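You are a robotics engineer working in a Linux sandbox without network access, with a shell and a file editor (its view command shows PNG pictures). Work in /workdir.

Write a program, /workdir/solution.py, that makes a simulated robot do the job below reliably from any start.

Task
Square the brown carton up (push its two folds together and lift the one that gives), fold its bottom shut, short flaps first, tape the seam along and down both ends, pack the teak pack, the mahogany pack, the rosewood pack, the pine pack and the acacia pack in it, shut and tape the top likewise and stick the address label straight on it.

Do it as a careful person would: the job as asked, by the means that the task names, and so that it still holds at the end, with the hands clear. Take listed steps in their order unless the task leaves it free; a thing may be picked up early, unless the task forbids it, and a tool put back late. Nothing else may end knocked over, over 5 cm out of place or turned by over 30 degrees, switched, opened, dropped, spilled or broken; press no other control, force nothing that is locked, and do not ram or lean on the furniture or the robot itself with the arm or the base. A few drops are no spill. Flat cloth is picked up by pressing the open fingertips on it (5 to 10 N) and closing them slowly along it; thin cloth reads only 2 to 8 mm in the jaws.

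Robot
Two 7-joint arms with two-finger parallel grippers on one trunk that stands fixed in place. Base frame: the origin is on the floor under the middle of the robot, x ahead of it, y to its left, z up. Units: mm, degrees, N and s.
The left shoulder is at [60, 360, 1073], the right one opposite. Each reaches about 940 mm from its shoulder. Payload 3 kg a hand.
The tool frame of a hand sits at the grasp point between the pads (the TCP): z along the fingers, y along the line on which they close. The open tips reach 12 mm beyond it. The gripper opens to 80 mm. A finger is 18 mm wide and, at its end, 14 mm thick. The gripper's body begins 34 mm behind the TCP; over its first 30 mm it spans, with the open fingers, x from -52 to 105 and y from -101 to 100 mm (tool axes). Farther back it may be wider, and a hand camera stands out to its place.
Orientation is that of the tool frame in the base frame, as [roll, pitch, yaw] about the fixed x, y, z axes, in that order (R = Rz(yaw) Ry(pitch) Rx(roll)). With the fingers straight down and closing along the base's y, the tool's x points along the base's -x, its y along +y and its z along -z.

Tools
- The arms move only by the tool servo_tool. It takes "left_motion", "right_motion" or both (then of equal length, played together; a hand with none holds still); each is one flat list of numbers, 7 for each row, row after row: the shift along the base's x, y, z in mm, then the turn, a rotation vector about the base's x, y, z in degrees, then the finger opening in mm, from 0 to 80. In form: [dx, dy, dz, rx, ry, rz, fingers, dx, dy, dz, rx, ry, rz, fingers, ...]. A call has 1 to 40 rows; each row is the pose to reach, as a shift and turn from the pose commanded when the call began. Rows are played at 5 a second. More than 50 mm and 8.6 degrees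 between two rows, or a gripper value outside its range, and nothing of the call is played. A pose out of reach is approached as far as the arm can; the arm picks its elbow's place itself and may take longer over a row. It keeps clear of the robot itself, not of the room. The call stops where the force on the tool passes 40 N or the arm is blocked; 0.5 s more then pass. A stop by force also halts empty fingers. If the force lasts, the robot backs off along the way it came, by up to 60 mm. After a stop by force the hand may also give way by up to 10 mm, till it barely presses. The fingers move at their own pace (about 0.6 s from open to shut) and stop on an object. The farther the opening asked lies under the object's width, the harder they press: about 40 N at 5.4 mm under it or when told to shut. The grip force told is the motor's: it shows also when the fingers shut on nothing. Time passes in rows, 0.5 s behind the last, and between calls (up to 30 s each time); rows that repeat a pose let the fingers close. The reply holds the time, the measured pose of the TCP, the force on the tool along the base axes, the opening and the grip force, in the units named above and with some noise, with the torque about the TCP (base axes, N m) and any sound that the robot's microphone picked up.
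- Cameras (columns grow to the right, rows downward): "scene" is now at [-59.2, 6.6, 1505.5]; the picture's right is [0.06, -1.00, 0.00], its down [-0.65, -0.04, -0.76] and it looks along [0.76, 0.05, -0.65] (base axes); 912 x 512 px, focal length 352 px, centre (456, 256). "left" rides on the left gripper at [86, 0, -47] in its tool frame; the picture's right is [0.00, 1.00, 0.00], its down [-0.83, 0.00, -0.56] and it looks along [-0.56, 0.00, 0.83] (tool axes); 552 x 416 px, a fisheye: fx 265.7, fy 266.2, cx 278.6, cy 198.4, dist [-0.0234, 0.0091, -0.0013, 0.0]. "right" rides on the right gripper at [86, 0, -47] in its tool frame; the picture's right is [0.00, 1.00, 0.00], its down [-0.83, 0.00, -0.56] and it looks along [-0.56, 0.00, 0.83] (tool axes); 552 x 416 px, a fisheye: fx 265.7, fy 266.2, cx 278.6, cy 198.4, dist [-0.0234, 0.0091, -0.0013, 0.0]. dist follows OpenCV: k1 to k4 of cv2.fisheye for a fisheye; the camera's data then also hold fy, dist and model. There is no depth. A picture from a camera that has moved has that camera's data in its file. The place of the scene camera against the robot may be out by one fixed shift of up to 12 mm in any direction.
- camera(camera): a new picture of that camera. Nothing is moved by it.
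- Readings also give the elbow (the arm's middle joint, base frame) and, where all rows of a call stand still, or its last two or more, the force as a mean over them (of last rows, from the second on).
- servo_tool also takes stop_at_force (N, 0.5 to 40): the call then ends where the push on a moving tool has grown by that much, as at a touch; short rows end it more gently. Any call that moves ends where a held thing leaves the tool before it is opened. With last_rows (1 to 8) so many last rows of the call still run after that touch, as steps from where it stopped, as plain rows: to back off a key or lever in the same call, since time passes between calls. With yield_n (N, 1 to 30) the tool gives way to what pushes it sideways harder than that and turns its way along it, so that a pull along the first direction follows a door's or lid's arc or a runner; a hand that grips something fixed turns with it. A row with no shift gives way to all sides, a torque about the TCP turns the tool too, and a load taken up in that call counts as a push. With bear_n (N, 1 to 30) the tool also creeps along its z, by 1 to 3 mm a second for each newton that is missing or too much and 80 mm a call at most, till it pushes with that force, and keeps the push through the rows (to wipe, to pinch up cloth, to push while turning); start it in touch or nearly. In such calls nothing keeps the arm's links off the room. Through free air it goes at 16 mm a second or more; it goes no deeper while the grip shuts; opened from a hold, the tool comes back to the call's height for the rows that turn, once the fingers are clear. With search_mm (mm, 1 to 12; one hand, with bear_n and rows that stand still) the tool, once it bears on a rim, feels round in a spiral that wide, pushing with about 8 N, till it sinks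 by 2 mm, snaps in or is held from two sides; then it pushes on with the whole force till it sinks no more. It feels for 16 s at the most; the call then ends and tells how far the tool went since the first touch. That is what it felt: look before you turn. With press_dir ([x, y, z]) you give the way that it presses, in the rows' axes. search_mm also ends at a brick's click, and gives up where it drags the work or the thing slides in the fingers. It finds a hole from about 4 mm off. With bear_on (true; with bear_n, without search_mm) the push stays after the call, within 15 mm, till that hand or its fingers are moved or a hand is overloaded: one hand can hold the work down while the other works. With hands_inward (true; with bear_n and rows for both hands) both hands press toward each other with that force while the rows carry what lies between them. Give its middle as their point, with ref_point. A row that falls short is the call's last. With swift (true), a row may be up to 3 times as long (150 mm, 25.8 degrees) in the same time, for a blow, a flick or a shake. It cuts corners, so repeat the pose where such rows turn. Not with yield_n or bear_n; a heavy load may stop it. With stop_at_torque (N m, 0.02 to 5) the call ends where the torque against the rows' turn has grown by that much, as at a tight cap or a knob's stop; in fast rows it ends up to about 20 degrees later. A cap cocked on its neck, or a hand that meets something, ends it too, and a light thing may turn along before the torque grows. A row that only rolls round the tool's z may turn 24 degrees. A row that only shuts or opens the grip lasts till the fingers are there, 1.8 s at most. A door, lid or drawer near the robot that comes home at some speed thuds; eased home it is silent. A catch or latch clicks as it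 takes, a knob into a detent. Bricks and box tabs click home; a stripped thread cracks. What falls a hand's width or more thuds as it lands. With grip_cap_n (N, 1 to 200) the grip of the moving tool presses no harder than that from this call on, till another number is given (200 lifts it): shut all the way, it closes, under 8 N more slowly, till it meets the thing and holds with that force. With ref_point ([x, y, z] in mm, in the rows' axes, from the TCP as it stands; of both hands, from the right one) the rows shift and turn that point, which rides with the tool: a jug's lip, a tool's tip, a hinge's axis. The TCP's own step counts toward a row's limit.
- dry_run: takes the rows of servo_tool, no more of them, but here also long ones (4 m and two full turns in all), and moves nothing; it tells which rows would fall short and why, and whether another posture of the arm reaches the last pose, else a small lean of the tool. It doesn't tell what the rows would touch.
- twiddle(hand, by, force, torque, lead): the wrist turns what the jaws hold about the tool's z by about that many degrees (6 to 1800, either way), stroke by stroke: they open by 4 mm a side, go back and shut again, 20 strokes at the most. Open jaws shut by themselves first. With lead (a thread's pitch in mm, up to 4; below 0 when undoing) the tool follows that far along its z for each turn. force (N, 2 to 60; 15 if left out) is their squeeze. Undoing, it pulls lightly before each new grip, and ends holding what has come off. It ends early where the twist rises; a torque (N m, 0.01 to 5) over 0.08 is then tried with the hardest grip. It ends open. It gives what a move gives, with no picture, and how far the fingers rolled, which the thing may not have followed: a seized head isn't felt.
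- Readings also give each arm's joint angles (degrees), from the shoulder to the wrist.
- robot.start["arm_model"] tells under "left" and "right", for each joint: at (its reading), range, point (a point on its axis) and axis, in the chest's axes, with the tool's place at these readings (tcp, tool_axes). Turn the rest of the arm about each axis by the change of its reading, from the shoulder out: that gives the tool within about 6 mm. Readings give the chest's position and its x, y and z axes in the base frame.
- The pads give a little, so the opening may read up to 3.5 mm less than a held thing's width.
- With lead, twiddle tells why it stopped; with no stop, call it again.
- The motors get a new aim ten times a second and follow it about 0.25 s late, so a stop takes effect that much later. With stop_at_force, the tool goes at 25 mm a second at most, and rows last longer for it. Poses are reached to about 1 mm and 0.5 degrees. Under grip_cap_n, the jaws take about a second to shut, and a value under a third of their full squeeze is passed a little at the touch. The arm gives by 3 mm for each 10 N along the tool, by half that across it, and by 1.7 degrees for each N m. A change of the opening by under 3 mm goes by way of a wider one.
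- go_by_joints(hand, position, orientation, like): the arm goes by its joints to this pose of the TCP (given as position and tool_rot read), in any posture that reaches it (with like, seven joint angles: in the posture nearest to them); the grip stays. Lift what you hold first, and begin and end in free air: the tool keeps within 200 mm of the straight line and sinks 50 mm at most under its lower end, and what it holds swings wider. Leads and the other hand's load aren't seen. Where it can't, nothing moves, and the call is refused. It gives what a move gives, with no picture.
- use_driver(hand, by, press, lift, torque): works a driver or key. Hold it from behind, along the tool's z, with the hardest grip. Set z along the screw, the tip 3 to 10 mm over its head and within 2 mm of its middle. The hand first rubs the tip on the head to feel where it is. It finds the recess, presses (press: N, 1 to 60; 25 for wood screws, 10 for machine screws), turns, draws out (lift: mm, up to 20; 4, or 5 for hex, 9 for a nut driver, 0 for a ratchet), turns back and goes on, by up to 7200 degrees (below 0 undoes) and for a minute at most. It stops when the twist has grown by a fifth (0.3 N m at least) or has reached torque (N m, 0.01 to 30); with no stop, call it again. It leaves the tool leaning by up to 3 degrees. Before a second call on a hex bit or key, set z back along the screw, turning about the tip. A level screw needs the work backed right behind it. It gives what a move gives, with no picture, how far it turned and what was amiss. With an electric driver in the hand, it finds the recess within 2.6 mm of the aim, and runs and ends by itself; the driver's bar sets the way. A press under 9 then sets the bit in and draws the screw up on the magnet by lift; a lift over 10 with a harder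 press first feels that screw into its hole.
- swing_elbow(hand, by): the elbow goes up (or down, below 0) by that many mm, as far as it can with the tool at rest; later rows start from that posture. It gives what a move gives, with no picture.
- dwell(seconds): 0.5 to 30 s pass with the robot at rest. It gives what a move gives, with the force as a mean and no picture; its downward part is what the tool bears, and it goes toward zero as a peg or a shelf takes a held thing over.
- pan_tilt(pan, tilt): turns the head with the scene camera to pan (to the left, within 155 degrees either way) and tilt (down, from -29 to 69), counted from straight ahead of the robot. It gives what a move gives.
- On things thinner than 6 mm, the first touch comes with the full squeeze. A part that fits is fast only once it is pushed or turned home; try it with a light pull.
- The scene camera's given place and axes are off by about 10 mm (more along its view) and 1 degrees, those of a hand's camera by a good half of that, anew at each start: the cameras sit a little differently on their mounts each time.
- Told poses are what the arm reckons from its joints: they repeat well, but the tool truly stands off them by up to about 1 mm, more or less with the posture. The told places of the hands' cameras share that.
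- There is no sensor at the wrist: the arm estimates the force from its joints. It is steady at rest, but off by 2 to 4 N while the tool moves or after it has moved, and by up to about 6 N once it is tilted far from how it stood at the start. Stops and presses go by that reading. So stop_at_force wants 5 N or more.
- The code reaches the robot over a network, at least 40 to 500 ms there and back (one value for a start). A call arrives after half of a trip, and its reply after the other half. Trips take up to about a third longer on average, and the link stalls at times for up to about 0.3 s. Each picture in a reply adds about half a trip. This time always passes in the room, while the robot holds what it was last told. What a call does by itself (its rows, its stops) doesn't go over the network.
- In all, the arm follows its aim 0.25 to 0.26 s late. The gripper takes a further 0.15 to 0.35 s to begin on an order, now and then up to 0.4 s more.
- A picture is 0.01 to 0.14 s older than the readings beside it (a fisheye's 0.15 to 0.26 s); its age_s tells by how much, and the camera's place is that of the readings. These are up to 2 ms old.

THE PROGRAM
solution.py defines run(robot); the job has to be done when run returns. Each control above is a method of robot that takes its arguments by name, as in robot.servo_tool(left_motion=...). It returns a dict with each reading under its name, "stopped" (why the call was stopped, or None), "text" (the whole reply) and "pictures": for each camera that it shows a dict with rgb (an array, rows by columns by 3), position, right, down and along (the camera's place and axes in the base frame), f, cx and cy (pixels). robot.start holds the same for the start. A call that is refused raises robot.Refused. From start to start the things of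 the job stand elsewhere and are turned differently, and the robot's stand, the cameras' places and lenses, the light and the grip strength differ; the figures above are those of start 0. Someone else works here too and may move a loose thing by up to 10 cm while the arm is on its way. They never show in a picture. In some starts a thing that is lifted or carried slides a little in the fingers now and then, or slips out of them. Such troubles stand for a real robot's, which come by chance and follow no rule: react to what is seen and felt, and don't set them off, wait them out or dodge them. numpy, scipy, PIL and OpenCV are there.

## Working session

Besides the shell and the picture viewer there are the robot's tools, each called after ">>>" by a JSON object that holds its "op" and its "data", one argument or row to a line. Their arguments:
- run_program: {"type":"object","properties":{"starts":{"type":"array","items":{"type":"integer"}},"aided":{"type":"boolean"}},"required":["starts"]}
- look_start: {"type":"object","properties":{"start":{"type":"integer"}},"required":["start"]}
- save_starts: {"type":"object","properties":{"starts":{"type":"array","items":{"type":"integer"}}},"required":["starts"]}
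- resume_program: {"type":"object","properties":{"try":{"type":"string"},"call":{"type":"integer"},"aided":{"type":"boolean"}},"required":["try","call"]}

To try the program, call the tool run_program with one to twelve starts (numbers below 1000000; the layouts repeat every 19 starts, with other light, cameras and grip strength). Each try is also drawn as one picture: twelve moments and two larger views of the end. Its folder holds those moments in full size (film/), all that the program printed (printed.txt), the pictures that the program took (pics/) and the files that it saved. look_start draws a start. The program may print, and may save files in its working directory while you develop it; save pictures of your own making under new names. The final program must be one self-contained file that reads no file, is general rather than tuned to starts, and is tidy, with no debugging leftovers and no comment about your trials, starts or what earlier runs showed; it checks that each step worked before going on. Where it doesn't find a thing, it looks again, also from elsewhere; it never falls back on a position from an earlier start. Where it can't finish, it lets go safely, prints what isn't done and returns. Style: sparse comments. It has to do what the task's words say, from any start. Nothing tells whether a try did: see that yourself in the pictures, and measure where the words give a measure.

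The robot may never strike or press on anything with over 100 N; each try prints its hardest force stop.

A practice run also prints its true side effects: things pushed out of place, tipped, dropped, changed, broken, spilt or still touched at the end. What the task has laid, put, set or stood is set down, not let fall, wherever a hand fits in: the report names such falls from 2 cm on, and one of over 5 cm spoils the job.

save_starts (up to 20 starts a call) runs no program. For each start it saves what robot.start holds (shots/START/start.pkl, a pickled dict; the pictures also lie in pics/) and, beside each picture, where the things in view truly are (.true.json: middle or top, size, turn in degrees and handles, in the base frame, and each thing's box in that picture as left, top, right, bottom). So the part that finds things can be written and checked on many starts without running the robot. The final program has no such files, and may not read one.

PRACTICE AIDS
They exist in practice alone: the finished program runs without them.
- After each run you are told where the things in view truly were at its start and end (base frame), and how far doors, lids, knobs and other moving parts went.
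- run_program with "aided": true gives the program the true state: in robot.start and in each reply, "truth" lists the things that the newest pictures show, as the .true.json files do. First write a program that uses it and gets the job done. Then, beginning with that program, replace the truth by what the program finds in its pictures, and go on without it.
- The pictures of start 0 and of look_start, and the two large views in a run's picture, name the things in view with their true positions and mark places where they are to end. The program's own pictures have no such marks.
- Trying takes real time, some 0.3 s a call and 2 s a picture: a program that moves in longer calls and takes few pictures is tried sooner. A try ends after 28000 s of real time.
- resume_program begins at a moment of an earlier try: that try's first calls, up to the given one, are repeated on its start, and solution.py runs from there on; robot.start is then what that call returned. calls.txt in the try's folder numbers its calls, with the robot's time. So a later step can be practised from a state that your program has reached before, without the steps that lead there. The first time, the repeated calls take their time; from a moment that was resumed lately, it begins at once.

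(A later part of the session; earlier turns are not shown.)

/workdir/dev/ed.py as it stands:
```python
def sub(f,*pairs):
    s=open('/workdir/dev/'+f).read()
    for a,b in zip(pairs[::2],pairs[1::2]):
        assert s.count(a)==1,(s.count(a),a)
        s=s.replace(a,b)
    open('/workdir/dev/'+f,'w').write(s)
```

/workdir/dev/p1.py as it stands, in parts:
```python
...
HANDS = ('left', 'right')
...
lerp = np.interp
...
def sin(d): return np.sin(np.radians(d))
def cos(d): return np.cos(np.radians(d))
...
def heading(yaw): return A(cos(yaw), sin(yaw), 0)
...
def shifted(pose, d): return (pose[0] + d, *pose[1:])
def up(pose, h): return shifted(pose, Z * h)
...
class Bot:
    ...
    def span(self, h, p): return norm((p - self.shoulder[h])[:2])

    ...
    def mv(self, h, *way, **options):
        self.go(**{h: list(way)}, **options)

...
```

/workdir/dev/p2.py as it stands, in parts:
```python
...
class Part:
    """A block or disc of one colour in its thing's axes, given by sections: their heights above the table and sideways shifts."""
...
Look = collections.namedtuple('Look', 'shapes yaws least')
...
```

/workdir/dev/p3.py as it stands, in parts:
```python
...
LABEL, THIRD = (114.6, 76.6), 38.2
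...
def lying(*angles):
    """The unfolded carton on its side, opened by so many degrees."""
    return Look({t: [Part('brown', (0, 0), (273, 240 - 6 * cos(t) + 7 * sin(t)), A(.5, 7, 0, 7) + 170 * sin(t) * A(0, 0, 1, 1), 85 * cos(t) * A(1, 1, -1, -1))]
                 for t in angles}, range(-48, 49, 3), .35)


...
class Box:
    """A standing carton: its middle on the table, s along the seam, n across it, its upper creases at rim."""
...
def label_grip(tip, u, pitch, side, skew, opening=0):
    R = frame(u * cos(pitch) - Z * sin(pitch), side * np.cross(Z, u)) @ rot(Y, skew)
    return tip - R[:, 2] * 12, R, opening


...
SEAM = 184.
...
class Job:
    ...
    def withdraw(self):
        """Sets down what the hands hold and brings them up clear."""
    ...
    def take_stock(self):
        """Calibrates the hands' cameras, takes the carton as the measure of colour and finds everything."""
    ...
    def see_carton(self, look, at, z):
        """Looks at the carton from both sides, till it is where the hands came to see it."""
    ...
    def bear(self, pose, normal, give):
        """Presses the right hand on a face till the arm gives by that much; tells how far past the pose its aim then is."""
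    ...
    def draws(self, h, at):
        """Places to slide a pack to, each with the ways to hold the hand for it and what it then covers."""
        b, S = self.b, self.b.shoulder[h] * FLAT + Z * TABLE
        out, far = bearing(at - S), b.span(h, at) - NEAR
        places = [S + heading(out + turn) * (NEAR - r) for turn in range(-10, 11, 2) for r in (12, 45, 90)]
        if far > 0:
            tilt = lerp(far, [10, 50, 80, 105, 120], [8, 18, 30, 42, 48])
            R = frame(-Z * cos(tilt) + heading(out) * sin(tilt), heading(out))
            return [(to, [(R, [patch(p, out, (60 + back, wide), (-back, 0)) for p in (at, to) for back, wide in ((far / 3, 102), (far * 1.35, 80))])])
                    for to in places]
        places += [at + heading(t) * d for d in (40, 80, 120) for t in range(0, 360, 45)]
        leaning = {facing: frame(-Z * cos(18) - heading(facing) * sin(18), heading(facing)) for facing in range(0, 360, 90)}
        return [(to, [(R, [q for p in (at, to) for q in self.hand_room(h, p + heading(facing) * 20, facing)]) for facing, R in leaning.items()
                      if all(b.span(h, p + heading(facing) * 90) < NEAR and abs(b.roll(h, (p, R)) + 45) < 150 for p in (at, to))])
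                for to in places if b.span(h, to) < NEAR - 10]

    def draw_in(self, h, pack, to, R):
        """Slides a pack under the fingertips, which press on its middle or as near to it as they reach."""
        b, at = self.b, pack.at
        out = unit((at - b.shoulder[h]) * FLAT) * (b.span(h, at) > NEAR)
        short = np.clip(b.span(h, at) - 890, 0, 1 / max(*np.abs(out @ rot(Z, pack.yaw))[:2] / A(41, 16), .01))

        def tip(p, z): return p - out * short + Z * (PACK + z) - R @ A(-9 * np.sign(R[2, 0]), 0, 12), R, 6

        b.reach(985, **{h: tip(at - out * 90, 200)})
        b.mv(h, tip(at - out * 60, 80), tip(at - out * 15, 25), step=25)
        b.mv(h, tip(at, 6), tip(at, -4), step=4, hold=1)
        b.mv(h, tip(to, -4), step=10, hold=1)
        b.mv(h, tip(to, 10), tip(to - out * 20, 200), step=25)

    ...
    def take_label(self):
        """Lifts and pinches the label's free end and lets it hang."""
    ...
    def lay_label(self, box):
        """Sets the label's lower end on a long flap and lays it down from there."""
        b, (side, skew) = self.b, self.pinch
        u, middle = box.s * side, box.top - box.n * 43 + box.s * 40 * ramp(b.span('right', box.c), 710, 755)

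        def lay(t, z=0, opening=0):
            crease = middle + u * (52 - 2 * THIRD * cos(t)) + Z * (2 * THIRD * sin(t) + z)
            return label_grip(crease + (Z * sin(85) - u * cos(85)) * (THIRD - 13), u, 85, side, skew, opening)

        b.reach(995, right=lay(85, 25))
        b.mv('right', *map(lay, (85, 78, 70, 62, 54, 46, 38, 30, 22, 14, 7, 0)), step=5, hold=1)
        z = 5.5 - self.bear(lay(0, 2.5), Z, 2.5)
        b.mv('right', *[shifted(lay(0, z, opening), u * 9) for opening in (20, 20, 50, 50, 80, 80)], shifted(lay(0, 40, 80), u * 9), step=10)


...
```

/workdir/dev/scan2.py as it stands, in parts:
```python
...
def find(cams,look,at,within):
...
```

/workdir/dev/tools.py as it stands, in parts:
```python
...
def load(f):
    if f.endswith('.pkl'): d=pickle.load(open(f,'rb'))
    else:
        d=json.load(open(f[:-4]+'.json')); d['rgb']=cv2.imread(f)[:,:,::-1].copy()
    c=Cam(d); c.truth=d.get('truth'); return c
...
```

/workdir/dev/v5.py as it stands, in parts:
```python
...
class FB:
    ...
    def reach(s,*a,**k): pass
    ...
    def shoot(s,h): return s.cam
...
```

>>> {"op": "run_program", "data": {
  "starts": [514,522,526,520],
  "aided": true
}}

```text
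start 514: the program crashed; ended at 86 s after 47 calls; force stops 0; side effects: sample label is still touched; picture: runs/073_start514/film.png
truly, at the start (base frame, mm): brown carton middle [659.0, 211.0, 742.0], turned -75.0 degrees; teak pack middle [600.0, 557.0, 754.0], turned -100.0 degrees; brown carton inside top [616.0, 199.0, 828.0], turned -75.0 degrees; mahogany pack middle [616.0, 440.0, 754.0], turned 13.0 degrees; rosewood pack middle [752.0, 439.0, 754.0], turned -128.0 degrees; pine pack middle [943.0, 470.0, 754.0], turned -6.0 degrees; acacia pack middle [826.0, 591.0, 754.0], turned -131.0 degrees; address label middle [768.0, -362.0, 815.0], turned -61.0 degrees; brown carton back bottom flap middle [611.0, 23.0, 752.0], turned to 0.0 degrees (shut 90.0, open 0.0); brown carton right bottom flap middle [624.0, -10.0, 745.0], turned to -0.0 degrees (shut 90.0, open 0.0); brown carton back wall middle [702.0, 46.0, 752.0], turned to 178.0 degrees (shut 90.0, open 0.0); brown carton front bottom flap middle [569.0, 187.0, 742.0], turned to 0.0 degrees (shut 90.0, open 0.0); brown carton back top flap middle [793.0, 70.0, 752.0], turned to 0.0 degrees (shut 90.0, open 0.0); brown carton left bottom flap middle [563.0, 222.0, 749.0], turned to 0.0 degrees (shut 90.0, open 0.0); red tape gun middle [811.0, -135.0, 769.0], turned 2.0 degrees; brown carton left wall middle [650.0, 245.0, 749.0], turned to 2.0 degrees (shut 90.0, open 0.0)
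truly, at the end (base frame, mm): brown carton middle [659.0, 211.0, 742.0], turned -75.0 degrees; teak pack middle [600.0, 557.0, 754.0], turned -100.0 degrees; brown carton inside top [616.0, 199.0, 828.0], turned -75.0 degrees; mahogany pack middle [616.0, 440.0, 754.0], turned 13.0 degrees; rosewood pack middle [752.0, 439.0, 754.0], turned -128.0 degrees; pine pack middle [943.0, 470.0, 754.0], turned -6.0 degrees; acacia pack middle [826.0, 591.0, 754.0], turned -131.0 degrees; address label middle [622.0, 183.0, 803.0], turned 94.0 degrees; brown carton left wall middle [650.0, 245.0, 749.0], turned to 2.0 degrees (shut 90.0, open 0.0); brown carton front bottom flap middle [569.0, 187.0, 742.0], turned to 0.0 degrees (shut 90.0, open 0.0); brown carton left bottom flap middle [563.0, 222.0, 748.0], turned to 0.3 degrees (shut 90.0, open 0.0); brown carton front top flap middle [750.0, 234.0, 742.0], turned to 0.0 degrees (shut 90.0, open 0.0); brown carton left top flap middle [737.0, 267.0, 749.0], turned to 0.0 degrees (shut 90.0, open 0.0); brown carton back wall middle [702.0, 46.0, 752.0], turned to 178.0 degrees (shut 90.0, open 0.0); brown carton back bottom flap middle [611.0, 23.0, 752.0], turned to 0.0 degrees (shut 90.0, open 0.0); brown carton back top flap middle [793.0, 70.0, 752.0], turned to 0.0 degrees (shut 90.0, open 0.0)
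truly, parts that move: brown carton back bottom flap turns from 90 (shut) to 0 (open) degrees: 0 at the start, 0 to 0 on the way, 0 at the end; brown carton right bottom flap turns from 90 (shut) to 0 (open) degrees: -0 at the start, -0 to -0 on the way, -0 at the end; brown carton back wall turns from 90 (shut) to 0 (open) degrees: 178 at the start, 178 to 178 on the way, 178 at the end; brown carton front bottom flap turns from 90 (shut) to 0 (open) degrees: 0 at the start, 0 to 0 on the way, 0 at the end; brown carton back top flap turns from 90 (shut) to 0 (open) degrees: 0 at the start, 0 to 0 on the way, 0 at the end; brown carton left bottom flap turns from 90 (shut) to 0 (open) degrees: 0 at the start, 0 to 0.3 on the way, 0.3 at the end; brown carton left wall turns from 90 (shut) to 0 (open) degrees: 2 at the start, 2 to 2 on the way, 2 at the end; brown carton left top flap turns from 90 (shut) to 0 (open) degrees: 0 at the start, 0 to 0 on the way, 0 at the end
far pine 889.5874591211443
Traceback (most recent call last):
  File "solution.py", line 1635, in run
    exp(j, j.b)
    ~~~^^^^^^^^
  File "solution.py", line 1658, in exp
    j.lay_label(Box(box.c, SEAM, 12))
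    ~~~~~~~~~~~^^^^^^^^^^^^^^^^^^^^^^
  File "solution.py", line 1527, in lay_label
    b.mv('right', *map(lay, (85, 78, 70, 62, 54, 46, 38, 30, 22, 14, 7, 0)), step=5, hold=1)
    ~~~~^^^^^^^^^^^^^^^^^^^^^^^^^^^^^^^^^^^^^^^^^^^^^^^^^^^^^^^^^^^^^^^^^^^^^^^^^^^^^^^^^^^^
  File "solution.py", line 182, in mv
    self.go(**{h: list(way)}, **options)
    ~~~~~~~^^^^^^^^^^^^^^^^^^^^^^^^^^^^^
  File "solution.py", line 163, in go
    self.play({h: r + r[-1:] * hold for h, r in rows.items()}, **options)
    ~~~~~~~~~^^^^^^^^^^^^^^^^^^^^^^^^^^^^^^^^^^^^^^^^^^^^^^^^^^^^^^^^^^^^
  File "solution.py", line 1576, in _p
    try: _play(b, rows, **o)
         ~~~~~^^^^^^^^^^^^^^
  File "solution.py", line 179, in play
    raise Trouble(reply['stopped']) if reply['stopped'] else OutOfReach('a pose is out of reach')
<run_path>.OutOfReach: a pose is out of reach

start 522: the program ran to its end; ended at 256 s after 130 calls; force stops 0; side effects: none; picture: runs/073_start522/film.png
truly, at the start (base frame, mm): brown carton middle [670.0, 78.0, 742.0], turned -75.0 degrees; teak pack middle [672.0, 445.0, 754.0], turned 30.0 degrees; brown carton inside top [627.0, 66.0, 828.0], turned -75.0 degrees; mahogany pack middle [612.0, 311.0, 754.0], turned -68.0 degrees; rosewood pack middle [846.0, 200.0, 754.0], turned -99.0 degrees; pine pack middle [939.0, 395.0, 754.0], turned 67.0 degrees; acacia pack middle [776.0, 380.0, 754.0], turned 73.0 degrees; address label middle [703.0, -440.0, 815.0], turned -76.0 degrees; brown carton back bottom flap middle [623.0, -111.0, 752.0], turned to 0.0 degrees (shut 90.0, open 0.0); brown carton right bottom flap middle [636.0, -144.0, 745.0], turned to -0.0 degrees (shut 90.0, open 0.0); brown carton back wall middle [714.0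, -86.0, 752.0], turned to 178.0 degrees (shut 90.0, open 0.0); red tape gun middle [755.0, -256.0, 769.0], turned -2.0 degrees; brown carton back top flap middle [805.0, -62.0, 752.0], turned to 0.0 degrees (shut 90.0, open 0.0); brown carton front bottom flap middle [580.0, 54.0, 742.0], turned to 0.0 degrees (shut 90.0, open 0.0); brown carton left bottom flap middle [574.0, 89.0, 749.0], turned to 0.0 degrees (shut 90.0, open 0.0); brown carton left wall middle [661.0, 112.0, 749.0], turned to 2.0 degrees (shut 90.0, open 0.0)
truly, at the end (base frame, mm): brown carton middle [663.0, 76.0, 742.0], turned -74.0 degrees; teak pack middle [672.0, 445.0, 754.0], turned 30.0 degrees; brown carton inside top [620.0, 64.0, 828.0], turned -74.0 degrees; mahogany pack middle [612.0, 311.0, 754.0], turned -68.0 degrees; rosewood pack middle [846.0, 200.0, 754.0], turned -99.0 degrees; pine pack middle [887.0, 387.0, 754.0], turned 73.0 degrees; acacia pack middle [775.0, 380.0, 754.0], turned 71.0 degrees; address label middle [431.0, -509.0, 1049.0], turned 0.0 degrees; brown carton left top flap middle [740.0, 135.0, 749.0], turned to 0.0 degrees (shut 90.0, open 0.0); brown carton front top flap middle [753.0, 102.0, 742.0], turned to 0.0 degrees (shut 90.0, open 0.0); brown carton left wall middle [654.0, 110.0, 749.0], turned to 2.0 degrees (shut 90.0, open 0.0); label feeder middle [729.0, -434.0, 777.0], turned -76.0 degrees
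truly, parts that move: brown carton back bottom flap turns from 90 (shut) to 0 (open) degrees: 0 at the start, 0 to 0 on the way, 0 at the end; brown carton right bottom flap turns from 90 (shut) to 0 (open) degrees: -0 at the start, -0 to -0 on the way, -0 at the end; brown carton back wall turns from 90 (shut) to 0 (open) degrees: 178 at the start, 178 to 178 on the way, 178 at the end; brown carton back top flap turns from 90 (shut) to 0 (open) degrees: 0 at the start, 0 to 0 on the way, 0 at the end; brown carton front bottom flap turns from 90 (shut) to 0 (open) degrees: 0 at the start, 0 to 0 on the way, 0 at the end; brown carton left bottom flap turns from 90 (shut) to 0 (open) degrees: 0 at the start, 0 to 0.3 on the way, 0.3 at the end; brown carton left wall turns from 90 (shut) to 0 (open) degrees: 2 at the start, 2 to 2 on the way, 2 at the end; brown carton left top flap turns from 90 (shut) to 0 (open) degrees: 0 at the start, 0 to 0 on the way, 0 at the end
far pine 879.5944177763831
0 None
1 None
span 893.2589036685692 70.49207215503044
span 888.1330143247294 70.53776013752719
span 827.7060570546996 70.6886300318429

start 526: the program crashed; ended at 76 s after 41 calls; force stops 0; side effects: sample label is still touched; picture: runs/073_start526/film.png
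truly, at the start (base frame, mm): teak pack middle [592.0, 481.0, 754.0], turned 45.0 degrees; brown carton inside top [685.0, 215.0, 828.0], turned -90.0 degrees; mahogany pack middle [929.0, 425.0, 754.0], turned -86.0 degrees; rosewood pack middle [718.0, 420.0, 754.0], turned 122.0 degrees; pine pack middle [942.0, 312.0, 754.0], turned -87.0 degrees; acacia pack middle [678.0, 602.0, 754.0], turned -125.0 degrees; address label middle [725.0, -315.0, 815.0], turned -90.0 degrees; brown carton right bottom flap middle [640.0, 10.0, 745.0], turned to -0.0 degrees (shut 90.0, open 0.0); brown carton back bottom flap middle [636.0, 45.0, 752.0], turned to 0.0 degrees (shut 90.0, open 0.0); red tape gun middle [744.0, -163.0, 769.0], turned 5.0 degrees; brown carton back wall middle [730.0, 45.0, 752.0], turned to 178.0 degrees (shut 90.0, open 0.0); brown carton back top flap middle [824.0, 45.0, 752.0], turned to 0.0 degrees (shut 90.0, open 0.0); label feeder middle [751.0, -315.0, 777.0], turned -90.0 degrees; brown carton left bottom flap middle [640.0, 250.0, 749.0], turned to 0.0 degrees (shut 90.0, open 0.0); brown carton front bottom flap middle [636.0, 215.0, 742.0], turned to 0.0 degrees (shut 90.0, open 0.0); brown carton left wall middle [730.0, 250.0, 749.0], turned to 2.0 degrees (shut 90.0, open 0.0)
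truly, at the end (base frame, mm): teak pack middle [592.0, 481.0, 754.0], turned 45.0 degrees; brown carton inside top [685.0, 215.0, 828.0], turned -90.0 degrees; mahogany pack middle [929.0, 425.0, 754.0], turned -86.0 degrees; rosewood pack middle [718.0, 420.0, 754.0], turned 122.0 degrees; pine pack middle [942.0, 312.0, 754.0], turned -87.0 degrees; acacia pack middle [678.0, 602.0, 754.0], turned -125.0 degrees; address label middle [720.0, 49.0, 949.0], turned -87.0 degrees; brown carton back wall middle [730.0, 45.0, 752.0], turned to 178.0 degrees (shut 90.0, open 0.0); brown carton back bottom flap middle [636.0, 45.0, 752.0], turned to 0.0 degrees (shut 90.0, open 0.0); brown carton right bottom flap middle [640.0, 10.0, 745.0], turned to -0.0 degrees (shut 90.0, open 0.0); brown carton back top flap middle [824.0, 45.0, 752.0], turned to 0.0 degrees (shut 90.0, open 0.0); brown carton front bottom flap middle [636.0, 215.0, 742.0], turned to 0.0 degrees (shut 90.0, open 0.0); brown carton left wall middle [730.0, 250.0, 749.0], turned to 2.0 degrees (shut 90.0, open 0.0); red tape gun middle [744.0, -163.0, 769.0], turned 5.0 degrees; brown carton front top flap middle [824.0, 215.0, 742.0], turned to 0.0 degrees (shut 90.0, open 0.0); brown carton left bottom flap middle [640.0, 250.0, 749.0], turned to 0.0 degrees (shut 90.0, open 0.0)
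truly, parts that move: brown carton right bottom flap turns from 90 (shut) to 0 (open) degrees: -0 at the start, -0 to -0 on the way, -0 at the end; brown carton back bottom flap turns from 90 (shut) to 0 (open) degrees: 0 at the start, 0 to 0 on the way, 0 at the end; brown carton back wall turns from 90 (shut) to 0 (open) degrees: 178 at the start, 178 to 178 on the way, 178 at the end; brown carton back top flap turns from 90 (shut) to 0 (open) degrees: 0 at the start, 0 to 0 on the way, 0 at the end; brown carton left bottom flap turns from 90 (shut) to 0 (open) degrees: 0 at the start, 0 to 0 on the way, 0 at the end; brown carton front bottom flap turns from 90 (shut) to 0 (open) degrees: 0 at the start, 0 to 0 on the way, 0 at the end; brown carton left wall turns from 90 (shut) to 0 (open) degrees: 2 at the start, 2 to 2 on the way, 2 at the end; brown carton left top flap turns from 90 (shut) to 0 (open) degrees: 0 at the start, 0 to 0 on the way, 0 at the end
far pine 880.8354946201999
Traceback (most recent call last):
  File "solution.py", line 1635, in run
    exp(j, j.b)
    ~~~^^^^^^^^
  File "solution.py", line 1658, in exp
    j.lay_label(Box(box.c, SEAM, 12))
    ~~~~~~~~~~~^^^^^^^^^^^^^^^^^^^^^^
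  File "solution.py", line 1526, in lay_label
    b.reach(995, right=lay(85, 25))
    ~~~~~~~^^^^^^^^^^^^^^^^^^^^^^^^
  File "solution.py", line 201, in reach
    self.go(**{h: at_height(p, z) for h, p in poses.items()})
    ~~~~~~~^^^^^^^^^^^^^^^^^^^^^^^^^^^^^^^^^^^^^^^^^^^^^^^^^^
  File "solution.py", line 163, in go
    self.play({h: r + r[-1:] * hold for h, r in rows.items()}, **options)
    ~~~~~~~~~^^^^^^^^^^^^^^^^^^^^^^^^^^^^^^^^^^^^^^^^^^^^^^^^^^^^^^^^^^^^
  File "solution.py", line 1576, in _p
    try: _play(b, rows, **o)
         ~~~~~^^^^^^^^^^^^^^
  File "solution.py", line 179, in play
    raise Trouble(reply['stopped']) if reply['stopped'] else OutOfReach('a pose is out of reach')
<run_path>.OutOfReach: a pose is out of reach

start 520: the program crashed; ended at 68 s after 42 calls; force stops 0; side effects: sample label is still touched; picture: runs/073_start520/film.png
truly, at the start (base frame, mm): brown carton middle [670.0, 198.0, 742.0], turned -69.0 degrees; teak pack middle [601.0, 392.0, 754.0], turned 168.0 degrees; brown carton inside top [628.0, 182.0, 828.0], turned -69.0 degrees; mahogany pack middle [785.0, 446.0, 754.0], turned -104.0 degrees; rosewood pack middle [922.0, 576.0, 754.0], turned 91.0 degrees; pine pack middle [898.0, 431.0, 754.0], turned 161.0 degrees; acacia pack middle [760.0, 574.0, 754.0], turned -173.0 degrees; address label middle [803.0, -354.0, 815.0], turned -91.0 degrees; brown carton back bottom flap middle [642.0, 6.0, 752.0], turned to 0.0 degrees (shut 90.0, open 0.0); brown carton back wall middle [730.0, 39.0, 752.0], turned to 178.0 degrees (shut 90.0, open 0.0); brown carton front bottom flap middle [582.0, 165.0, 742.0], turned to 0.0 degrees (shut 90.0, open 0.0); brown carton left bottom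 flap middle [574.0, 199.0, 749.0], turned to 0.0 degrees (shut 90.0, open 0.0); brown carton left wall middle [658.0, 231.0, 749.0], turned to 2.0 degrees (shut 90.0, open 0.0); brown carton back top flap middle [818.0, 72.0, 752.0], turned to 0.0 degrees (shut 90.0, open 0.0); red tape gun middle [764.0, -197.0, 769.0], turned -3.0 degrees; brown carton front top flap middle [758.0, 231.0, 742.0], turned to 0.0 degrees (shut 90.0, open 0.0)
truly, at the end (base frame, mm): brown carton middle [670.0, 198.0, 742.0], turned -69.0 degrees; teak pack middle [601.0, 392.0, 754.0], turned 168.0 degrees; brown carton inside top [628.0, 182.0, 828.0], turned -69.0 degrees; mahogany pack middle [785.0, 446.0, 754.0], turned -104.0 degrees; rosewood pack middle [922.0, 576.0, 754.0], turned 91.0 degrees; pine pack middle [898.0, 431.0, 754.0], turned 161.0 degrees; acacia pack middle [760.0, 574.0, 754.0], turned -173.0 degrees; address label middle [699.0, 63.0, 947.0], turned -87.0 degrees; brown carton back wall middle [730.0, 39.0, 752.0], turned to 178.0 degrees (shut 90.0, open 0.0); brown carton back bottom flap middle [642.0, 6.0, 752.0], turned to 0.0 degrees (shut 90.0, open 0.0); brown carton back top flap middle [818.0, 72.0, 752.0], turned to 0.0 degrees (shut 90.0, open 0.0); brown carton front bottom flap middle [582.0, 165.0, 742.0], turned to 0.0 degrees (shut 90.0, open 0.0); brown carton left wall middle [658.0, 231.0, 749.0], turned to 2.0 degrees (shut 90.0, open 0.0); brown carton left bottom flap middle [574.0, 199.0, 749.0], turned to 0.0 degrees (shut 90.0, open 0.0); brown carton front top flap middle [758.0, 231.0, 742.0], turned to 0.0 degrees (shut 90.0, open 0.0); brown carton left top flap middle [742.0, 263.0, 749.0], turned to 0.0 degrees (shut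 90.0, open 0.0)
truly, parts that move: brown carton back bottom flap turns from 90 (shut) to 0 (open) degrees: 0 at the start, 0 to 0 on the way, 0 at the end; brown carton back wall turns from 90 (shut) to 0 (open) degrees: 178 at the start, 178 to 178 on the way, 178 at the end; brown carton front bottom flap turns from 90 (shut) to 0 (open) degrees: 0 at the start, 0 to 0 on the way, 0 at the end; brown carton left bottom flap turns from 90 (shut) to 0 (open) degrees: 0 at the start, 0 to 0 on the way, 0 at the end; brown carton left wall turns from 90 (shut) to 0 (open) degrees: 2 at the start, 2 to 2 on the way, 2 at the end; brown carton back top flap turns from 90 (shut) to 0 (open) degrees: 0 at the start, 0 to 0 on the way, 0 at the end; brown carton front top flap turns from 90 (shut) to 0 (open) degrees: 0 at the start, 0 to 0 on the way, 0 at the end; brown carton left top flap turns from 90 (shut) to 0 (open) degrees: 0 at the start, 0 to 0 on the way, 0 at the end
far rosewood 886.7901991001011
Traceback (most recent call last):
  File "solution.py", line 1635, in run
    exp(j, j.b)
    ~~~^^^^^^^^
  File "solution.py", line 1658, in exp
    j.lay_label(Box(box.c, SEAM, 12))
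    ~~~~~~~~~~~^^^^^^^^^^^^^^^^^^^^^^
  File "solution.py", line 1526, in lay_label
    b.reach(995, right=lay(85, 25))
    ~~~~~~~^^^^^^^^^^^^^^^^^^^^^^^^
  File "solution.py", line 201, in reach
    self.go(**{h: at_height(p, z) for h, p in poses.items()})
    ~~~~~~~^^^^^^^^^^^^^^^^^^^^^^^^^^^^^^^^^^^^^^^^^^^^^^^^^^
  File "solution.py", line 163, in go
    self.play({h: r + r[-1:] * hold for h, r in rows.items()}, **options)
    ~~~~~~~~~^^^^^^^^^^^^^^^^^^^^^^^^^^^^^^^^^^^^^^^^^^^^^^^^^^^^^^^^^^^^
  File "solution.py", line 1576, in _p
    try: _play(b, rows, **o)
         ~~~~~^^^^^^^^^^^^^^
  File "solution.py", line 179, in play
    raise Trouble(reply['stopped']) if reply['stopped'] else OutOfReach('a pose is out of reach')
<run_path>.OutOfReach: a pose is out of reach
```

```bash
cd /workdir/dev; sed -n '39,200p' ../runs/073_start522/log.txt | sed -E 's/ q\[[^]]*\]//g; s/ +/ /g' | grep -v "see_carton\|withdraw" | cut -c1-150; ls ../runs/073_start522/*.pkl | tail -14 | xargs -n1 basename | tr '\n' ' '
```

```text
 find carton/2 x2 score 0.77 fit 0.80 [692.2 -5.2] 14.8 err [ 0.6 -1.1] -0.2
#30 t=50 take_label:1503 | l [ 430. 470. 1099.] g[ 0.3 0.2 -0.9] F[ 1. -0. 0.] 79.9/0
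#33 t=56 locate:680<take_label:1508 | r [ 644. -457. 956.] g[ 0.7 -0.4 -0.6] F[-1. -1. 0.] 79.9/0
 pic 035r locate:681<take_label:1508 in [627.0, 66.0, 828.0] -75.0
 find label/fed x1 score 0.85 fit 1.00 [ 703.2 -440.8] 13.6 err [ 0.2 -0.8] -0.4
#36 t=60 take_label:1510 | r [ 623. -462. 956.] g[ 0.1 -0.4 -0.6] F[-2. 0. -1.] 26.5/0
#38 t=63 take_label:1511 | r [ 624. -462. 819.] g[ 0.2 -0.6 -0.1] F[-2. 2. -0.] 26.5/0
#39 t=65 take_label:1512 | r [ 658. -454. 818.] g[ 0.3 -0.2 -0.8] F[-2. 1. -1.] 26.5/0
#40 t=71 take_label:1513 | r [ 660. -454. 841.] g[ 0.5 -0.6 -0.3] F[-3. 1. -1.] 0.3/24
#41 t=75 take_label:1514 | r [ 636. -459. 932.] g[ 0.1 0.3 -0.6] F[-2. 1. -1.] 0.3/24
#42 t=77 take_label:1515 | r [ 642. -458. 1026.] g[-0.1 -0.6 0.1] F[-2. -0. -1.] 0.3/23
#44 t=83 lay_label:1526 | r [598. 48. 995.] g[ 0.5 -0.9 -0.1] F[-1. -0. -1.] 0.3/24
#46 t=86 lay_label:1526 | r [598. 50. 895.] g[-0.2 0.7 -0.3] F[-0. 1. 0.] 0.3/24
#47 t=94 lay_label:1527 | r [668. 54. 793.] g[ 0. -0.2 -1. ] F[-1. 0. -0.] 0.3/24
#48 t=98 lay_label:1529 | r [659. 53. 834.] g[ 0.2 -0.3 -0.7] F[-1. -0. -1.] 79.9/0
 find carton/2 x2 score 0.62 fit 0.69 [686.8 -5.5] 15.6 err [-0. -0.6] -0.4
 find label x2 NONE (first shape: score 0.13 fit 0.23) [766.9 5.8] 66
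#64 t=120 take_label:1505 | r [ 643. -457. 1027.] g[0. 0.3 0. ] F[-2. 0. -1.] 79.9/0
 pic 066r take_label:1506 in [621.0, 65.0, 828.0] -74.0
 find label x1 NONE (first shape: score 0.02 fit 0.00) [ 703.2 -422.8] -5
#67 t=124 take_label:1507 | r [ 643. -457. 1026.] g[-0.4 0. -0.3] F[-2. 0. -1.] 0.3/24
#69 t=130 lay_label:1526 | r [598. 49. 995.] g[ 0.1 -0.4 0.3] F[-0. -1. -0.] 0.3/24
#71 t=132 lay_label:1526 | r [598. 49. 885.] g[ 0.2 -0. -0. ] F[-1. 0. 0.] 0.3/24
#72 t=140 lay_label:1527 | r [669. 56. 791.] g[1.9 2.3 7. ] F[1. 3. 9.] 0.3/24
#73 t=142 bear:1086<lay_label:1528 | r [669. 56. 791.] g[1.9 2.2 6.8] F[1. 3. 9.] 0.3/24
#74 t=143 bear:1086<lay_label:1528 | r [668. 55. 791.] g[0.8 1.2 2.3] F[0. 1. 3.] 0.3/24
#75 t=147 lay_label:1529 | r [658. 53. 824.] g[-0.4 -0.4 0.3] F[-0. 1. -0.] 79.6/0
 find carton/2 x2 score 0.70 fit 0.75 [686.4 -6.2] 15.7 err [ 0.5 -0.4] -0.3
 find label x2 NONE (first shape: score 0.01 fit 0.00) [646.9 173.8] 27
#90 t=168 locate:680<see_pack:1286 | l [ 805. 389. 1002.] g[-0.2 -0.4 -0.5] F[0. 1. 2.] 79.9/0
 pic 092l locate:681<see_pack:1286 in [620.0, 64.0, 828.0] -74.0; left wall 2.0
 find pine/lying x1 score 0.66 fit 0.71 [938.1 394.4] 67.1 err [-0.9 -0.6] 0.1
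#94 t=176 | l [830. 391. 985.] g[ 0.1 0.6 -0.2] F[1. 2. 0.] 5.8/0
#96 t=178 | l [831. 391. 983.] g[ 0.4 0.7 -0. ] F[4. 3. 2.] 5.8/0
#97 t=182 | l [841. 390. 776.] g[ 0.3 -0.3 5.7] F[ 2. 3. 12.] 5.8/0
#98 t=186 | l [912. 393. 776.] g[-0.7 -0.5 5.8] F[-4. 2. 10.] 5.8/0
#99 t=189 | l [830. 391. 982.] g[ 0.1 0.5 -1.1] F[ 2. 2. -1.] 5.8/0
#101 t=197 locate:680<see_pack:1286 | l [ 805. 390. 1004.] g[-0.2 0.4 0.5] F[2. 1. 0.] 79.9/0
 pic 103l locate:681<see_pack:1286 in [620.0, 64.0, 828.0] -74.0; left wall 2.0
 find pine/lying x1 score 0.62 fit 0.69 [952.4 395.2] 72.7 err [ 0.4 -0.8] -0.3
#105 t=205 draw_in:1244 | l [857. 392. 985.] g[0. 0.6 0.4] F[2. 4. 1.] 5.8/0
#107 t=207 draw_in:1244 | l [857. 392. 983.] g[-0.3 0.7 0.2] F[2. 4. 1.] 5.8/0
#108 t=210 draw_in:1245 | l [931. 395. 808.] g[-0.7 0.4 -0.1] F[ 3. 3. -0.] 5.8/0
#109 t=213 draw_in:1246 | l [947. 396. 784.] g[0.2 0.8 4.7] F[1. 2. 7.] 5.8/0
#110 t=215 draw_in:1247 | l [887. 393. 779.] g[-0.3 0.3 0.2] F[ 3. 3. -0.] 5.8/0
#111 t=218 draw_in:1248 | l [868. 392. 983.] g[ 0.8 0.1 -0.2] F[3. 4. 1.] 5.8/0
#113 t=225 locate:680<see_pack:1286 | l [ 805. 390. 1003.] g[ 0.1 0.2 -0.1] F[1. 0. 0.] 79.9/0
 pic 115l locate:681<see_pack:1286 in [620.0, 64.0, 828.0] -74.0; left wall 2.0
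 find pine/lying x1 score 0.64 fit 0.68 [947.2 389. ] 72.8 err [ 0.2 -1. ] -0.2
#116 t=227 locate:680<see_pack:1286 | l [ 806. 385. 1002.] g[ 0.5 0.4 -0.5] F[1. 1. 1.] 79.9/0
 pic 118l locate:681<see_pack:1286 in [620.0, 64.0, 828.0] -74.0; left wall 2.0
 find pine/lying x1 score 0.64 fit 0.70 [947.4 389.3] 72.8 err [ 0.4 -0.7] -0.2
#120 t=235 draw_in:1244 | l [856. 386. 985.] g[ 0.4 -0.4 -0.3] F[ 3. 1. -1.] 6.5/0
#122 t=237 draw_in:1244 | l [856. 387. 983.] g[0.4 0.4 0.1] F[ 2. 2. -1.] 6.5/0
#123 t=240 draw_in:1245 | l [931. 389. 808.] g[0.2 0.2 0.1] F[2. 2. 1.] 6.5/0
#124 t=243 draw_in:1246 | l [947. 390. 783.] g[1.1 0.6 4.4] F[-0. 3. 8.] 6.5/0
#125 t=245 draw_in:1247 | l [887. 387. 784.] g[ 1.6 -0.2 4.7] F[6. 4. 7.] 6.5/0
#126 t=248 draw_in:1248 | l [865. 387. 982.] g[-0.6 0.5 -0.6] F[ 3. 3. -0.] 6.5/0
#128 t=254 locate:680<see_pack:1286 | l [ 806. 384. 1002.] g[ 0.1 0. -0.7] F[2. 2. 1.] 79.6/0
 pic 130l locate:681<see_pack:1286 in [620.0, 64.0, 828.0] -74.0; left wall 2.0
 find pine/lying x1 score 0.71 fit 0.74 [887.1 385.7] 72.9 err [ 0.1 -1.3] -0.1
023r.pkl 027l.pkl 028r.pkl 035r.pkl 054l.pkl 055r.pkl 066r.pkl 081l.pkl 082r.pkl 092l.pkl 103l.pkl 115l.pkl 118l.pkl 130l.pkl 
```

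```bash
cd /workdir/dev; for r in 062_start399 063_start399 064_start399; do echo "=== $r"; sed -n '/^    def label/,/^def run/p' ../runs/$r/solution.py | grep -A22 "def lay(" | cut -c1-190| head -24; sed -n '/^def exp/,$p' ../runs/$r/solution.py | head -40 | cut -c1-190; done; grep -h "label" ../runs/064_start399/log.txt | sed -E 's/ q\[[^]]*\]//g; s/ +/ /g' | cut -c1-160 | tail -22
```

```text
=== 062_start399
        def lay(t, z=0, opening=0, ahead=0):
            crease = middle + u * (57 - 76 * cos(t) + ahead) + Z * (76 * sin(t) + z)
            return label_grip(crease - u * 27 * cos(85) + Z * 27 * sin(85), u, 85, side, skew, opening)

        def dab(a, w, z):
            return label_grip(middle + u * a + box.n * w + Z * z, u, 90, side, 0)

        b.reach(995, right=lay(85, 25))
        b.mv('right', *[lay(t, -2) for t in (85, 78, 70, 62, 54, 46, 38, 30, 22, 14, 7, 0)], step=5, hold=1)
        b.mv('right', *[lay(0, 0, opening, 9) for opening in (20, 20, 50, 50, 80, 80)], lay(0, 35, 80, 9), step=10)
        b.mv('right', dab(-42, 0, 50), dab(-42, 0, 10), hold=1)
        b.mv('right', *[dab(a, w, z) for a in (-42, -14, 14, 42) for w in (0, 24, -24) for z in (8, 8, 4, 1, -2, -3, -3, 3, 8)])


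def run(robot):
def expect(holds, otherwise):
    if not holds:
        raise Trouble(otherwise)


# Geometry. A pose is (place, axes, finger opening).

def A(*v): return np.array(v, float)
def sin(d): return np.sin(np.radians(d))
def cos(d): return np.cos(np.radians(d))
def unit(v): return v / norm(v)
def rot(axis, deg): return Rot.from_rotvec(unit(axis) * np.radians(deg)).as_matrix()
def angle(Ra, Rb): return np.degrees(Rot.from_matrix(Rb @ Ra.T).magnitude())
def heading(yaw): return A(cos(yaw), sin(yaw), 0)
def bearing(v): return np.degrees(np.arctan2(v[1], v[0]))
def wrap(a, period=360): return (a + period / 2) % period - period / 2
def ramp(v, lo, hi): return np.clip((v - lo) / (hi - lo), 0, 1)
def shifted(pose, d): return (pose[0] + d, *pose[1:])
def up(pose, h): return shifted(pose, Z * h)
def at_height(pose, z): return up(pose, max(0, z - pose[0][2]))
def turned(pose, c, Q, d=0): return c + d + Q @ (pose[0] - c), Q @ pose[1], pose[2]
def plane(o, u, v, us, vs): return o + np.asarray(us)[None, :, None] * u + np.asarray(vs)[:, None, None] * v


def frame(z, x):
    z = unit(z)
    x = unit(x - z * (x @ z))
    return np.column_stack([x, np.cross(z, x), z])


DOWN = frame(-Z, -X)


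def swing_twist(R):
    k = np.cross(-Z, R[:, 2])
    swing = k / (norm(k) + 1e-12) * np.arccos(np.clip(-R[2, 2], -1, 1))
    T = DOWN.T @ Rot.from_rotvec(-swing).as_matrix() @ R
    return swing, bearing(T[:, 0])


=== 063_start399
        def lay(t, z=0, opening=0, ahead=0):
            crease = middle + u * (57 - 76 * cos(t) + ahead) + Z * (76 * sin(t) + z)
            return label_grip(crease - u * 27 * cos(85) + Z * 27 * sin(85), u, 85, side, skew, opening)

        def dab(a, w, z):
            return label_grip(middle + u * a + box.n * w + Z * z, u, 90, side, 0)

        b.reach(995, right=lay(85, 25))
        b.mv('right', *[lay(t, -2) for t in (85, 78, 70, 62, 54, 46, 38, 30, 22, 14, 7, 0)], step=5, hold=1)
        b.mv('right', *[lay(0, 0, opening, 9) for opening in (20, 20, 50, 50, 80, 80)], lay(0, 35, 80, 9), step=10)
        b.mv('right', dab(-42, 0, 50), dab(-42, 0, 10), hold=1)
        b.mv('right', *[dab(a, w, z) for a in (-42, -14, 14, 42) for w in (0, 24, -24) for z in (8, 8, 4, 1, -2, -3, -3, 3, 8)])


def run(robot):
def expect(holds, otherwise):
    if not holds:
        raise Trouble(otherwise)


# Geometry. A pose is (place, axes, finger opening).

def A(*v): return np.array(v, float)
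def sin(d): return np.sin(np.radians(d))
def cos(d): return np.cos(np.radians(d))
def unit(v): return v / norm(v)
def rot(axis, deg): return Rot.from_rotvec(unit(axis) * np.radians(deg)).as_matrix()
def angle(Ra, Rb): return np.degrees(Rot.from_matrix(Rb @ Ra.T).magnitude())
def heading(yaw): return A(cos(yaw), sin(yaw), 0)
def bearing(v): return np.degrees(np.arctan2(v[1], v[0]))
def wrap(a, period=360): return (a + period / 2) % period - period / 2
def ramp(v, lo, hi): return np.clip((v - lo) / (hi - lo), 0, 1)
def shifted(pose, d): return (pose[0] + d, *pose[1:])
def up(pose, h): return shifted(pose, Z * h)
def at_height(pose, z): return up(pose, max(0, z - pose[0][2]))
def turned(pose, c, Q, d=0): return c + d + Q @ (pose[0] - c), Q @ pose[1], pose[2]
def plane(o, u, v, us, vs): return o + np.asarray(us)[None, :, None] * u + np.asarray(vs)[:, None, None] * v


def frame(z, x):
    z = unit(z)
    x = unit(x - z * (x @ z))
    return np.column_stack([x, np.cross(z, x), z])


DOWN = frame(-Z, -X)


def swing_twist(R):
    k = np.cross(-Z, R[:, 2])
    swing = k / (norm(k) + 1e-12) * np.arccos(np.clip(-R[2, 2], -1, 1))
    T = DOWN.T @ Rot.from_rotvec(-swing).as_matrix() @ R
    return swing, bearing(T[:, 0])


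=== 064_start399
        def lay(t, z=0, opening=0):
            crease = middle + u * (52 - 2 * third * cos(t)) + Z * (2 * third * sin(t) + z)
            return label_grip(crease + (Z * sin(85) - u * cos(85)) * (third - 13), u, 85, side, skew, opening)

        b.reach(995, right=lay(85, 25))
        b.mv('right', *map(lay, (85, 78, 70, 62, 54, 46, 38, 30, 22, 14, 7, 0)), step=5, hold=1)
        b.mv('right', *[shifted(lay(0, z, opening), u * 9) for z, opening in ((2, 20), (2, 20), (2, 50), (2, 50), (2, 80), (2, 80), (40, 80))], step=10)


def run(robot):
def expect(holds, otherwise):
    if not holds:
        raise Trouble(otherwise)


# Geometry. A pose is (place, axes, finger opening).

def A(*v): return np.array(v, float)
def sin(d): return np.sin(np.radians(d))
def cos(d): return np.cos(np.radians(d))
def unit(v): return v / norm(v)
def rot(axis, deg): return Rot.from_rotvec(unit(axis) * np.radians(deg)).as_matrix()
def angle(Ra, Rb): return np.degrees(Rot.from_matrix(Rb @ Ra.T).magnitude())
def heading(yaw): return A(cos(yaw), sin(yaw), 0)
def bearing(v): return np.degrees(np.arctan2(v[1], v[0]))
def wrap(a, period=360): return (a + period / 2) % period - period / 2
def ramp(v, lo, hi): return np.clip((v - lo) / (hi - lo), 0, 1)
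def shifted(pose, d): return (pose[0] + d, *pose[1:])
def up(pose, h): return shifted(pose, Z * h)
def at_height(pose, z): return up(pose, max(0, z - pose[0][2]))
def turned(pose, c, Q, d=0): return c + d + Q @ (pose[0] - c), Q @ pose[1], pose[2]
def plane(o, u, v, us, vs): return o + np.asarray(us)[None, :, None] * u + np.asarray(vs)[:, None, None] * v


def frame(z, x):
    z = unit(z)
    x = unit(x - z * (x @ z))
    return np.column_stack([x, np.cross(z, x), z])


DOWN = frame(-Z, -X)


def swing_twist(R):
    k = np.cross(-Z, R[:, 2])
    swing = k / (norm(k) + 1e-12) * np.arccos(np.clip(-R[2, 2], -1, 1))
    T = DOWN.T @ Rot.from_rotvec(-swing).as_matrix() @ R
    return swing, bearing(T[:, 0])


#696 t=1140 locate:629<lay_label:1205 | r [ 781. -435. 956.] g[0.4 0.6 0. ] F[-3. -1. -2.] 79.9/0
 pic 698r locate:630<lay_label:1205 front T 90.1; left T 90.0
 find label/fed x1 score 0.88 fit 1.00 [ 842.2 -449.2] -8.7 err [ 0.2 -1.2] -0.7
#699 t=1143 lay_label:1207 | r [ 761. -431. 956.] g[0.1 0.9 0.4] F[-0. 1. 0.] 26.3/0
#701 t=1146 lay_label:1208 | r [ 762. -431. 819.] g[-0.6 0.7 0.5] F[-2. 1. 1.] 26.3/0
#702 t=1148 lay_label:1209 | r [ 797. -437. 818.] g[-0.2 0.6 -0.9] F[-2. 1. 1.] 26.3/0
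 pic 703r lay_label:1209 front T 90.1; left T 90.0
#704 t=1154 lay_label:1210 | r [ 798. -437. 840.] g[-0.4 0.5 -0.4] F[-2. -1. -2.] 0.4/29
 pic 705r lay_label:1210 front T 90.1; left T 90.0
#706 t=1158 lay_label:1211 | r [ 775. -433. 931.] g[-0.3 0.6 -0.7] F[-2. -1. -2.] 0.4/29
#707 t=1160 lay_label:1212 | r [ 780. -435. 1025.] g[-0.5 0.1 -0.4] F[-4. 0. -2.] 0.4/29
#708 t=1162 lay_label:1219 | r [720. -56. 994.] g[-0.2 0.2 -0.5] F[-2. 1. -1.] 0.4/29
#710 t=1164 lay_label:1219 | r [719. -57. 980.] g[-0.6 -0.1 -0.3] F[-2. 0. 0.] 0.4/29
#711 t=1171 lay_label:1220 | r [651. -61. 881.] g[0.3 0.2 1.8] F[-2. -0. 3.] 0.4/29
#712 t=1175 lay_label:1221 | r [659. -60. 919.] g[-0.2 0.6 -0.5] F[-2. 0. -1.] 79.6/0
STEP label () call 712
 find label/stuck x2 score 0.59 fit 0.56 [674.4 -65.6] 4.1 err [ 0.4 -1.6] 0.1
#721 t=1185 label:1181 | l [ 430. 469. 1100.] g[ 0.3 -0.7 -0.1] F[0. 0. 1.] 79.9/0
#723 t=1188 label:1182 | r [634. -68. 959.] g[-0.1 0.3 -0.7] F[-2. 0. -1.] 0.0/24
#725 t=1190 label:1182 | r [635. -68. 895.] g[ 0.1 -0. -0.4] F[-1. 0. 0.] 0.0/24
#726 t=1191 label:1183 | r [635. -68. 865.] g[ 0.1 0.3 -0.1] F[-1. 1. 0.] 0.0/23
#729 t=1210 label:1184 | r [716. -87. 863.] g[-0.3 -0. -0.6] F[-1. 2. -1.] 0.0/24
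```

```bash
cd /workdir/dev; python3 - <<'E'
import pickle,cv2,numpy as np
R='/workdir/runs/073_start522/'
ims=[pickle.load(open(R+'%s.pkl'%n,'rb'))['rgb'] for n in ('054l','066r','081l')]
for n in ('055r','066r','082r','054l','081l'):
    d=pickle.load(open(R+n+'.pkl','rb')); print(n,[t for t in d['truth'] if 'address' in t['name']])
cv2.imwrite('/workdir/pics/m.png',np.hstack(ims)[:,:,::-1])
E
```

```text
055r [{'name': 'address label', 'centre': [647.0, -183.0, 1038.0], 'size': [76.0, 114.0, 0.0], 'yaw': -26.0, 'tilt': 86, 'foot_top_z': [973.0, 1102.0]}]
066r [{'name': 'address label', 'centre': [612.0, -471.0, 969.0], 'size': [76.0, 114.0, 0.0], 'yaw': -124.0, 'tilt': 88, 'foot_top_z': [909.0, 1029.0]}]
082r [{'name': 'address label', 'centre': [643.0, -188.0, 1035.0], 'size': [76.0, 114.0, 0.0], 'yaw': 63.0, 'tilt': 90, 'foot_top_z': [972.0, 1098.0]}]
054l [{'name': 'address label', 'centre': [647.0, -183.0, 1038.0], 'size': [76.0, 114.0, 0.0], 'yaw': -26.0, 'tilt': 86, 'foot_top_z': [973.0, 1102.0]}]
081l [{'name': 'address label', 'centre': [643.0, -188.0, 1035.0], 'size': [76.0, 114.0, 0.0], 'yaw': 63.0, 'tilt': 90, 'foot_top_z': [972.0, 1099.0]}]
```

View /workdir/pics/m.png

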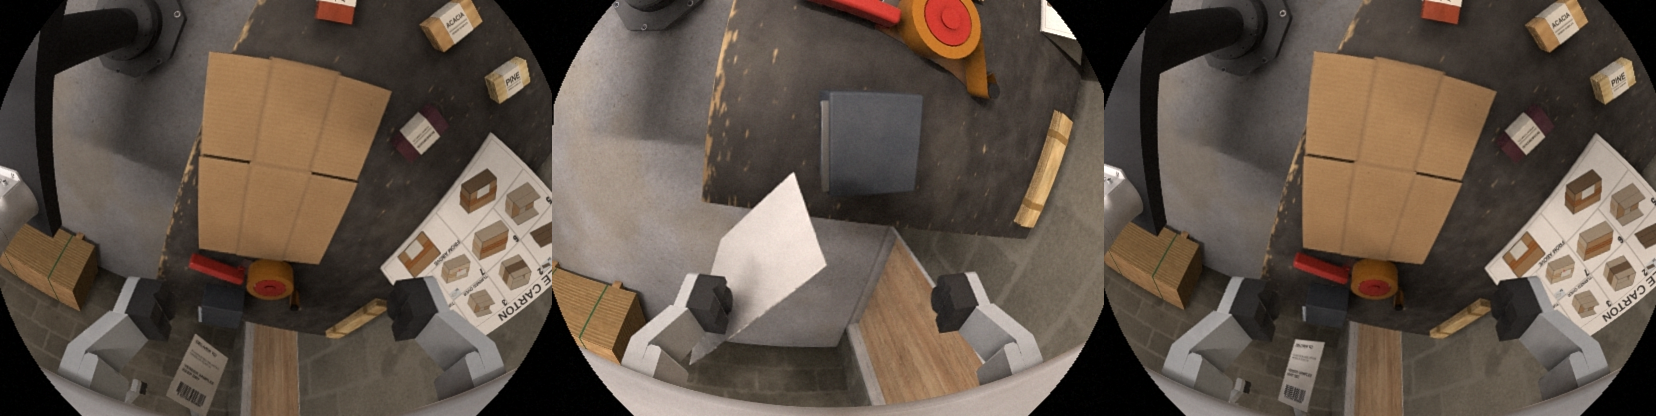

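```bash
cd /workdir/dev; python3 - <<'E'
from ed import sub
sub('p3.py',
"tilt = lerp(far, [10, 50, 80, 105, 120], [8, 18, 30, 42, 48])", "tilt = lerp(far, [10, 50, 80, 105], [8, 18, 30, 42])",
"b.span(h, at) - 890, 0,", "b.span(h, at) - 888, 0,",
'''        """Sets the label's lower end on a long flap and lays it down from there."""''',
'''        """Sets the label's lower end on a long flap, lays it down and holds it with one finger while the other comes off the glue."""''',
"""        b.reach(995, right=lay(85, 25))
""", """        def peel(a, opening, pull=0):
            pitch = lerp(a, [13, 85], [96, 85])
            tip = middle + u * (52 - 2 * THIRD - 26 * cos(a)) + Z * (level + 26 * sin(a))
            return label_grip(tip + (u * sin(pitch) + Z * cos(pitch)) * (opening / 2 - pull), u, pitch, side, skew, opening)

        b.reach(995, right=lay(85, 25))
""",
"""        z = 5.5 - self.bear(lay(0, 2.5), Z, 2.5)
        b.mv('right', *[shifted(lay(0, z, opening), u * 9) for opening in (20, 20, 50, 50, 80, 80)], shifted(lay(0, 40, 80), u * 9), step=10)
""", """        level = 5 - self.bear(lay(0, 2.5), Z, 2.5)
        b.mv('right', *[peel(85, opening) for opening in range(4, 37, 4)], *[peel(a, 36) for a in (85, 85, *range(76, 12, -9))])
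        level -= self.bear(peel(13, 36), Z, 3.5)
        b.mv('right', *[peel(13, opening, opening - 36) for opening in range(40, 81, 4)], hold=3)
        b.mv('right', up(b.aim['right'], 50), step=10)
""")
E
cat > y1.py <<'E'

def old_lay(j, box):
    b, (side, skew) = j.b, j.pinch
    u, middle = box.s * side, box.top - box.n * 43
    def lay(t, z=0, opening=0):
        crease = middle + u * (52 - 2 * THIRD * cos(t)) + Z * (2 * THIRD * sin(t) + z + 25)
        return label_grip(crease + (Z * sin(85) - u * cos(85)) * (THIRD - 13), u, 85, side, skew, opening)
    b.reach(995, right=lay(85, 25))
    b.mv('right', *map(lay, (85, 78, 70, 62, 54, 46, 38, 30, 22, 14, 7, 0)), step=5, hold=1)
    b.mv('right', *[shifted(lay(0, z, opening), u * 9) for z, opening in ((2, 20), (2, 20), (2, 50), (2, 50), (2, 80), (2, 80), (40, 80))], step=10)
def exp(j, b):
    j.take_stock()
    flat = j.see_carton(lying(2), j.carton, 960)
    c = flat.at - heading(flat.yaw + 90) * 85
    box = Box(c + Y * 43, SEAM, 13.7 - 5.3)
    spoil = c[1] < -150
    for k in range(3):
        try:
            j.take_label()
            old_lay(j, box) if spoil and k == 0 else j.lay_label(box)
        except Trouble as e: print(e); j.withdraw()
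        j.see_carton(lying(2), j.carton, 960)
        look = Look({'stuck': [Part('pale', (0, 0), LABEL, 14)]}, range(-90, 90, 3), .6)
        s = find([b.shoot(h) for h in HANDS], look, box.c, 90)
        print(spoil, j.pinch, k, s and (s.at - c, s.yaw, s.score))
        if s: break
        j.withdraw()
E
python3 mkr.py - 0 y1.py; python3 scan2.py 0 13 2
```

```text
L0 t=1312 place [675. -20.]

L13 t=1446 place [675.  60.]
  tape the top's seam and one end 96s {'left': (1, 'q7')} 
L2 t=1356 place [675.   0.]
```

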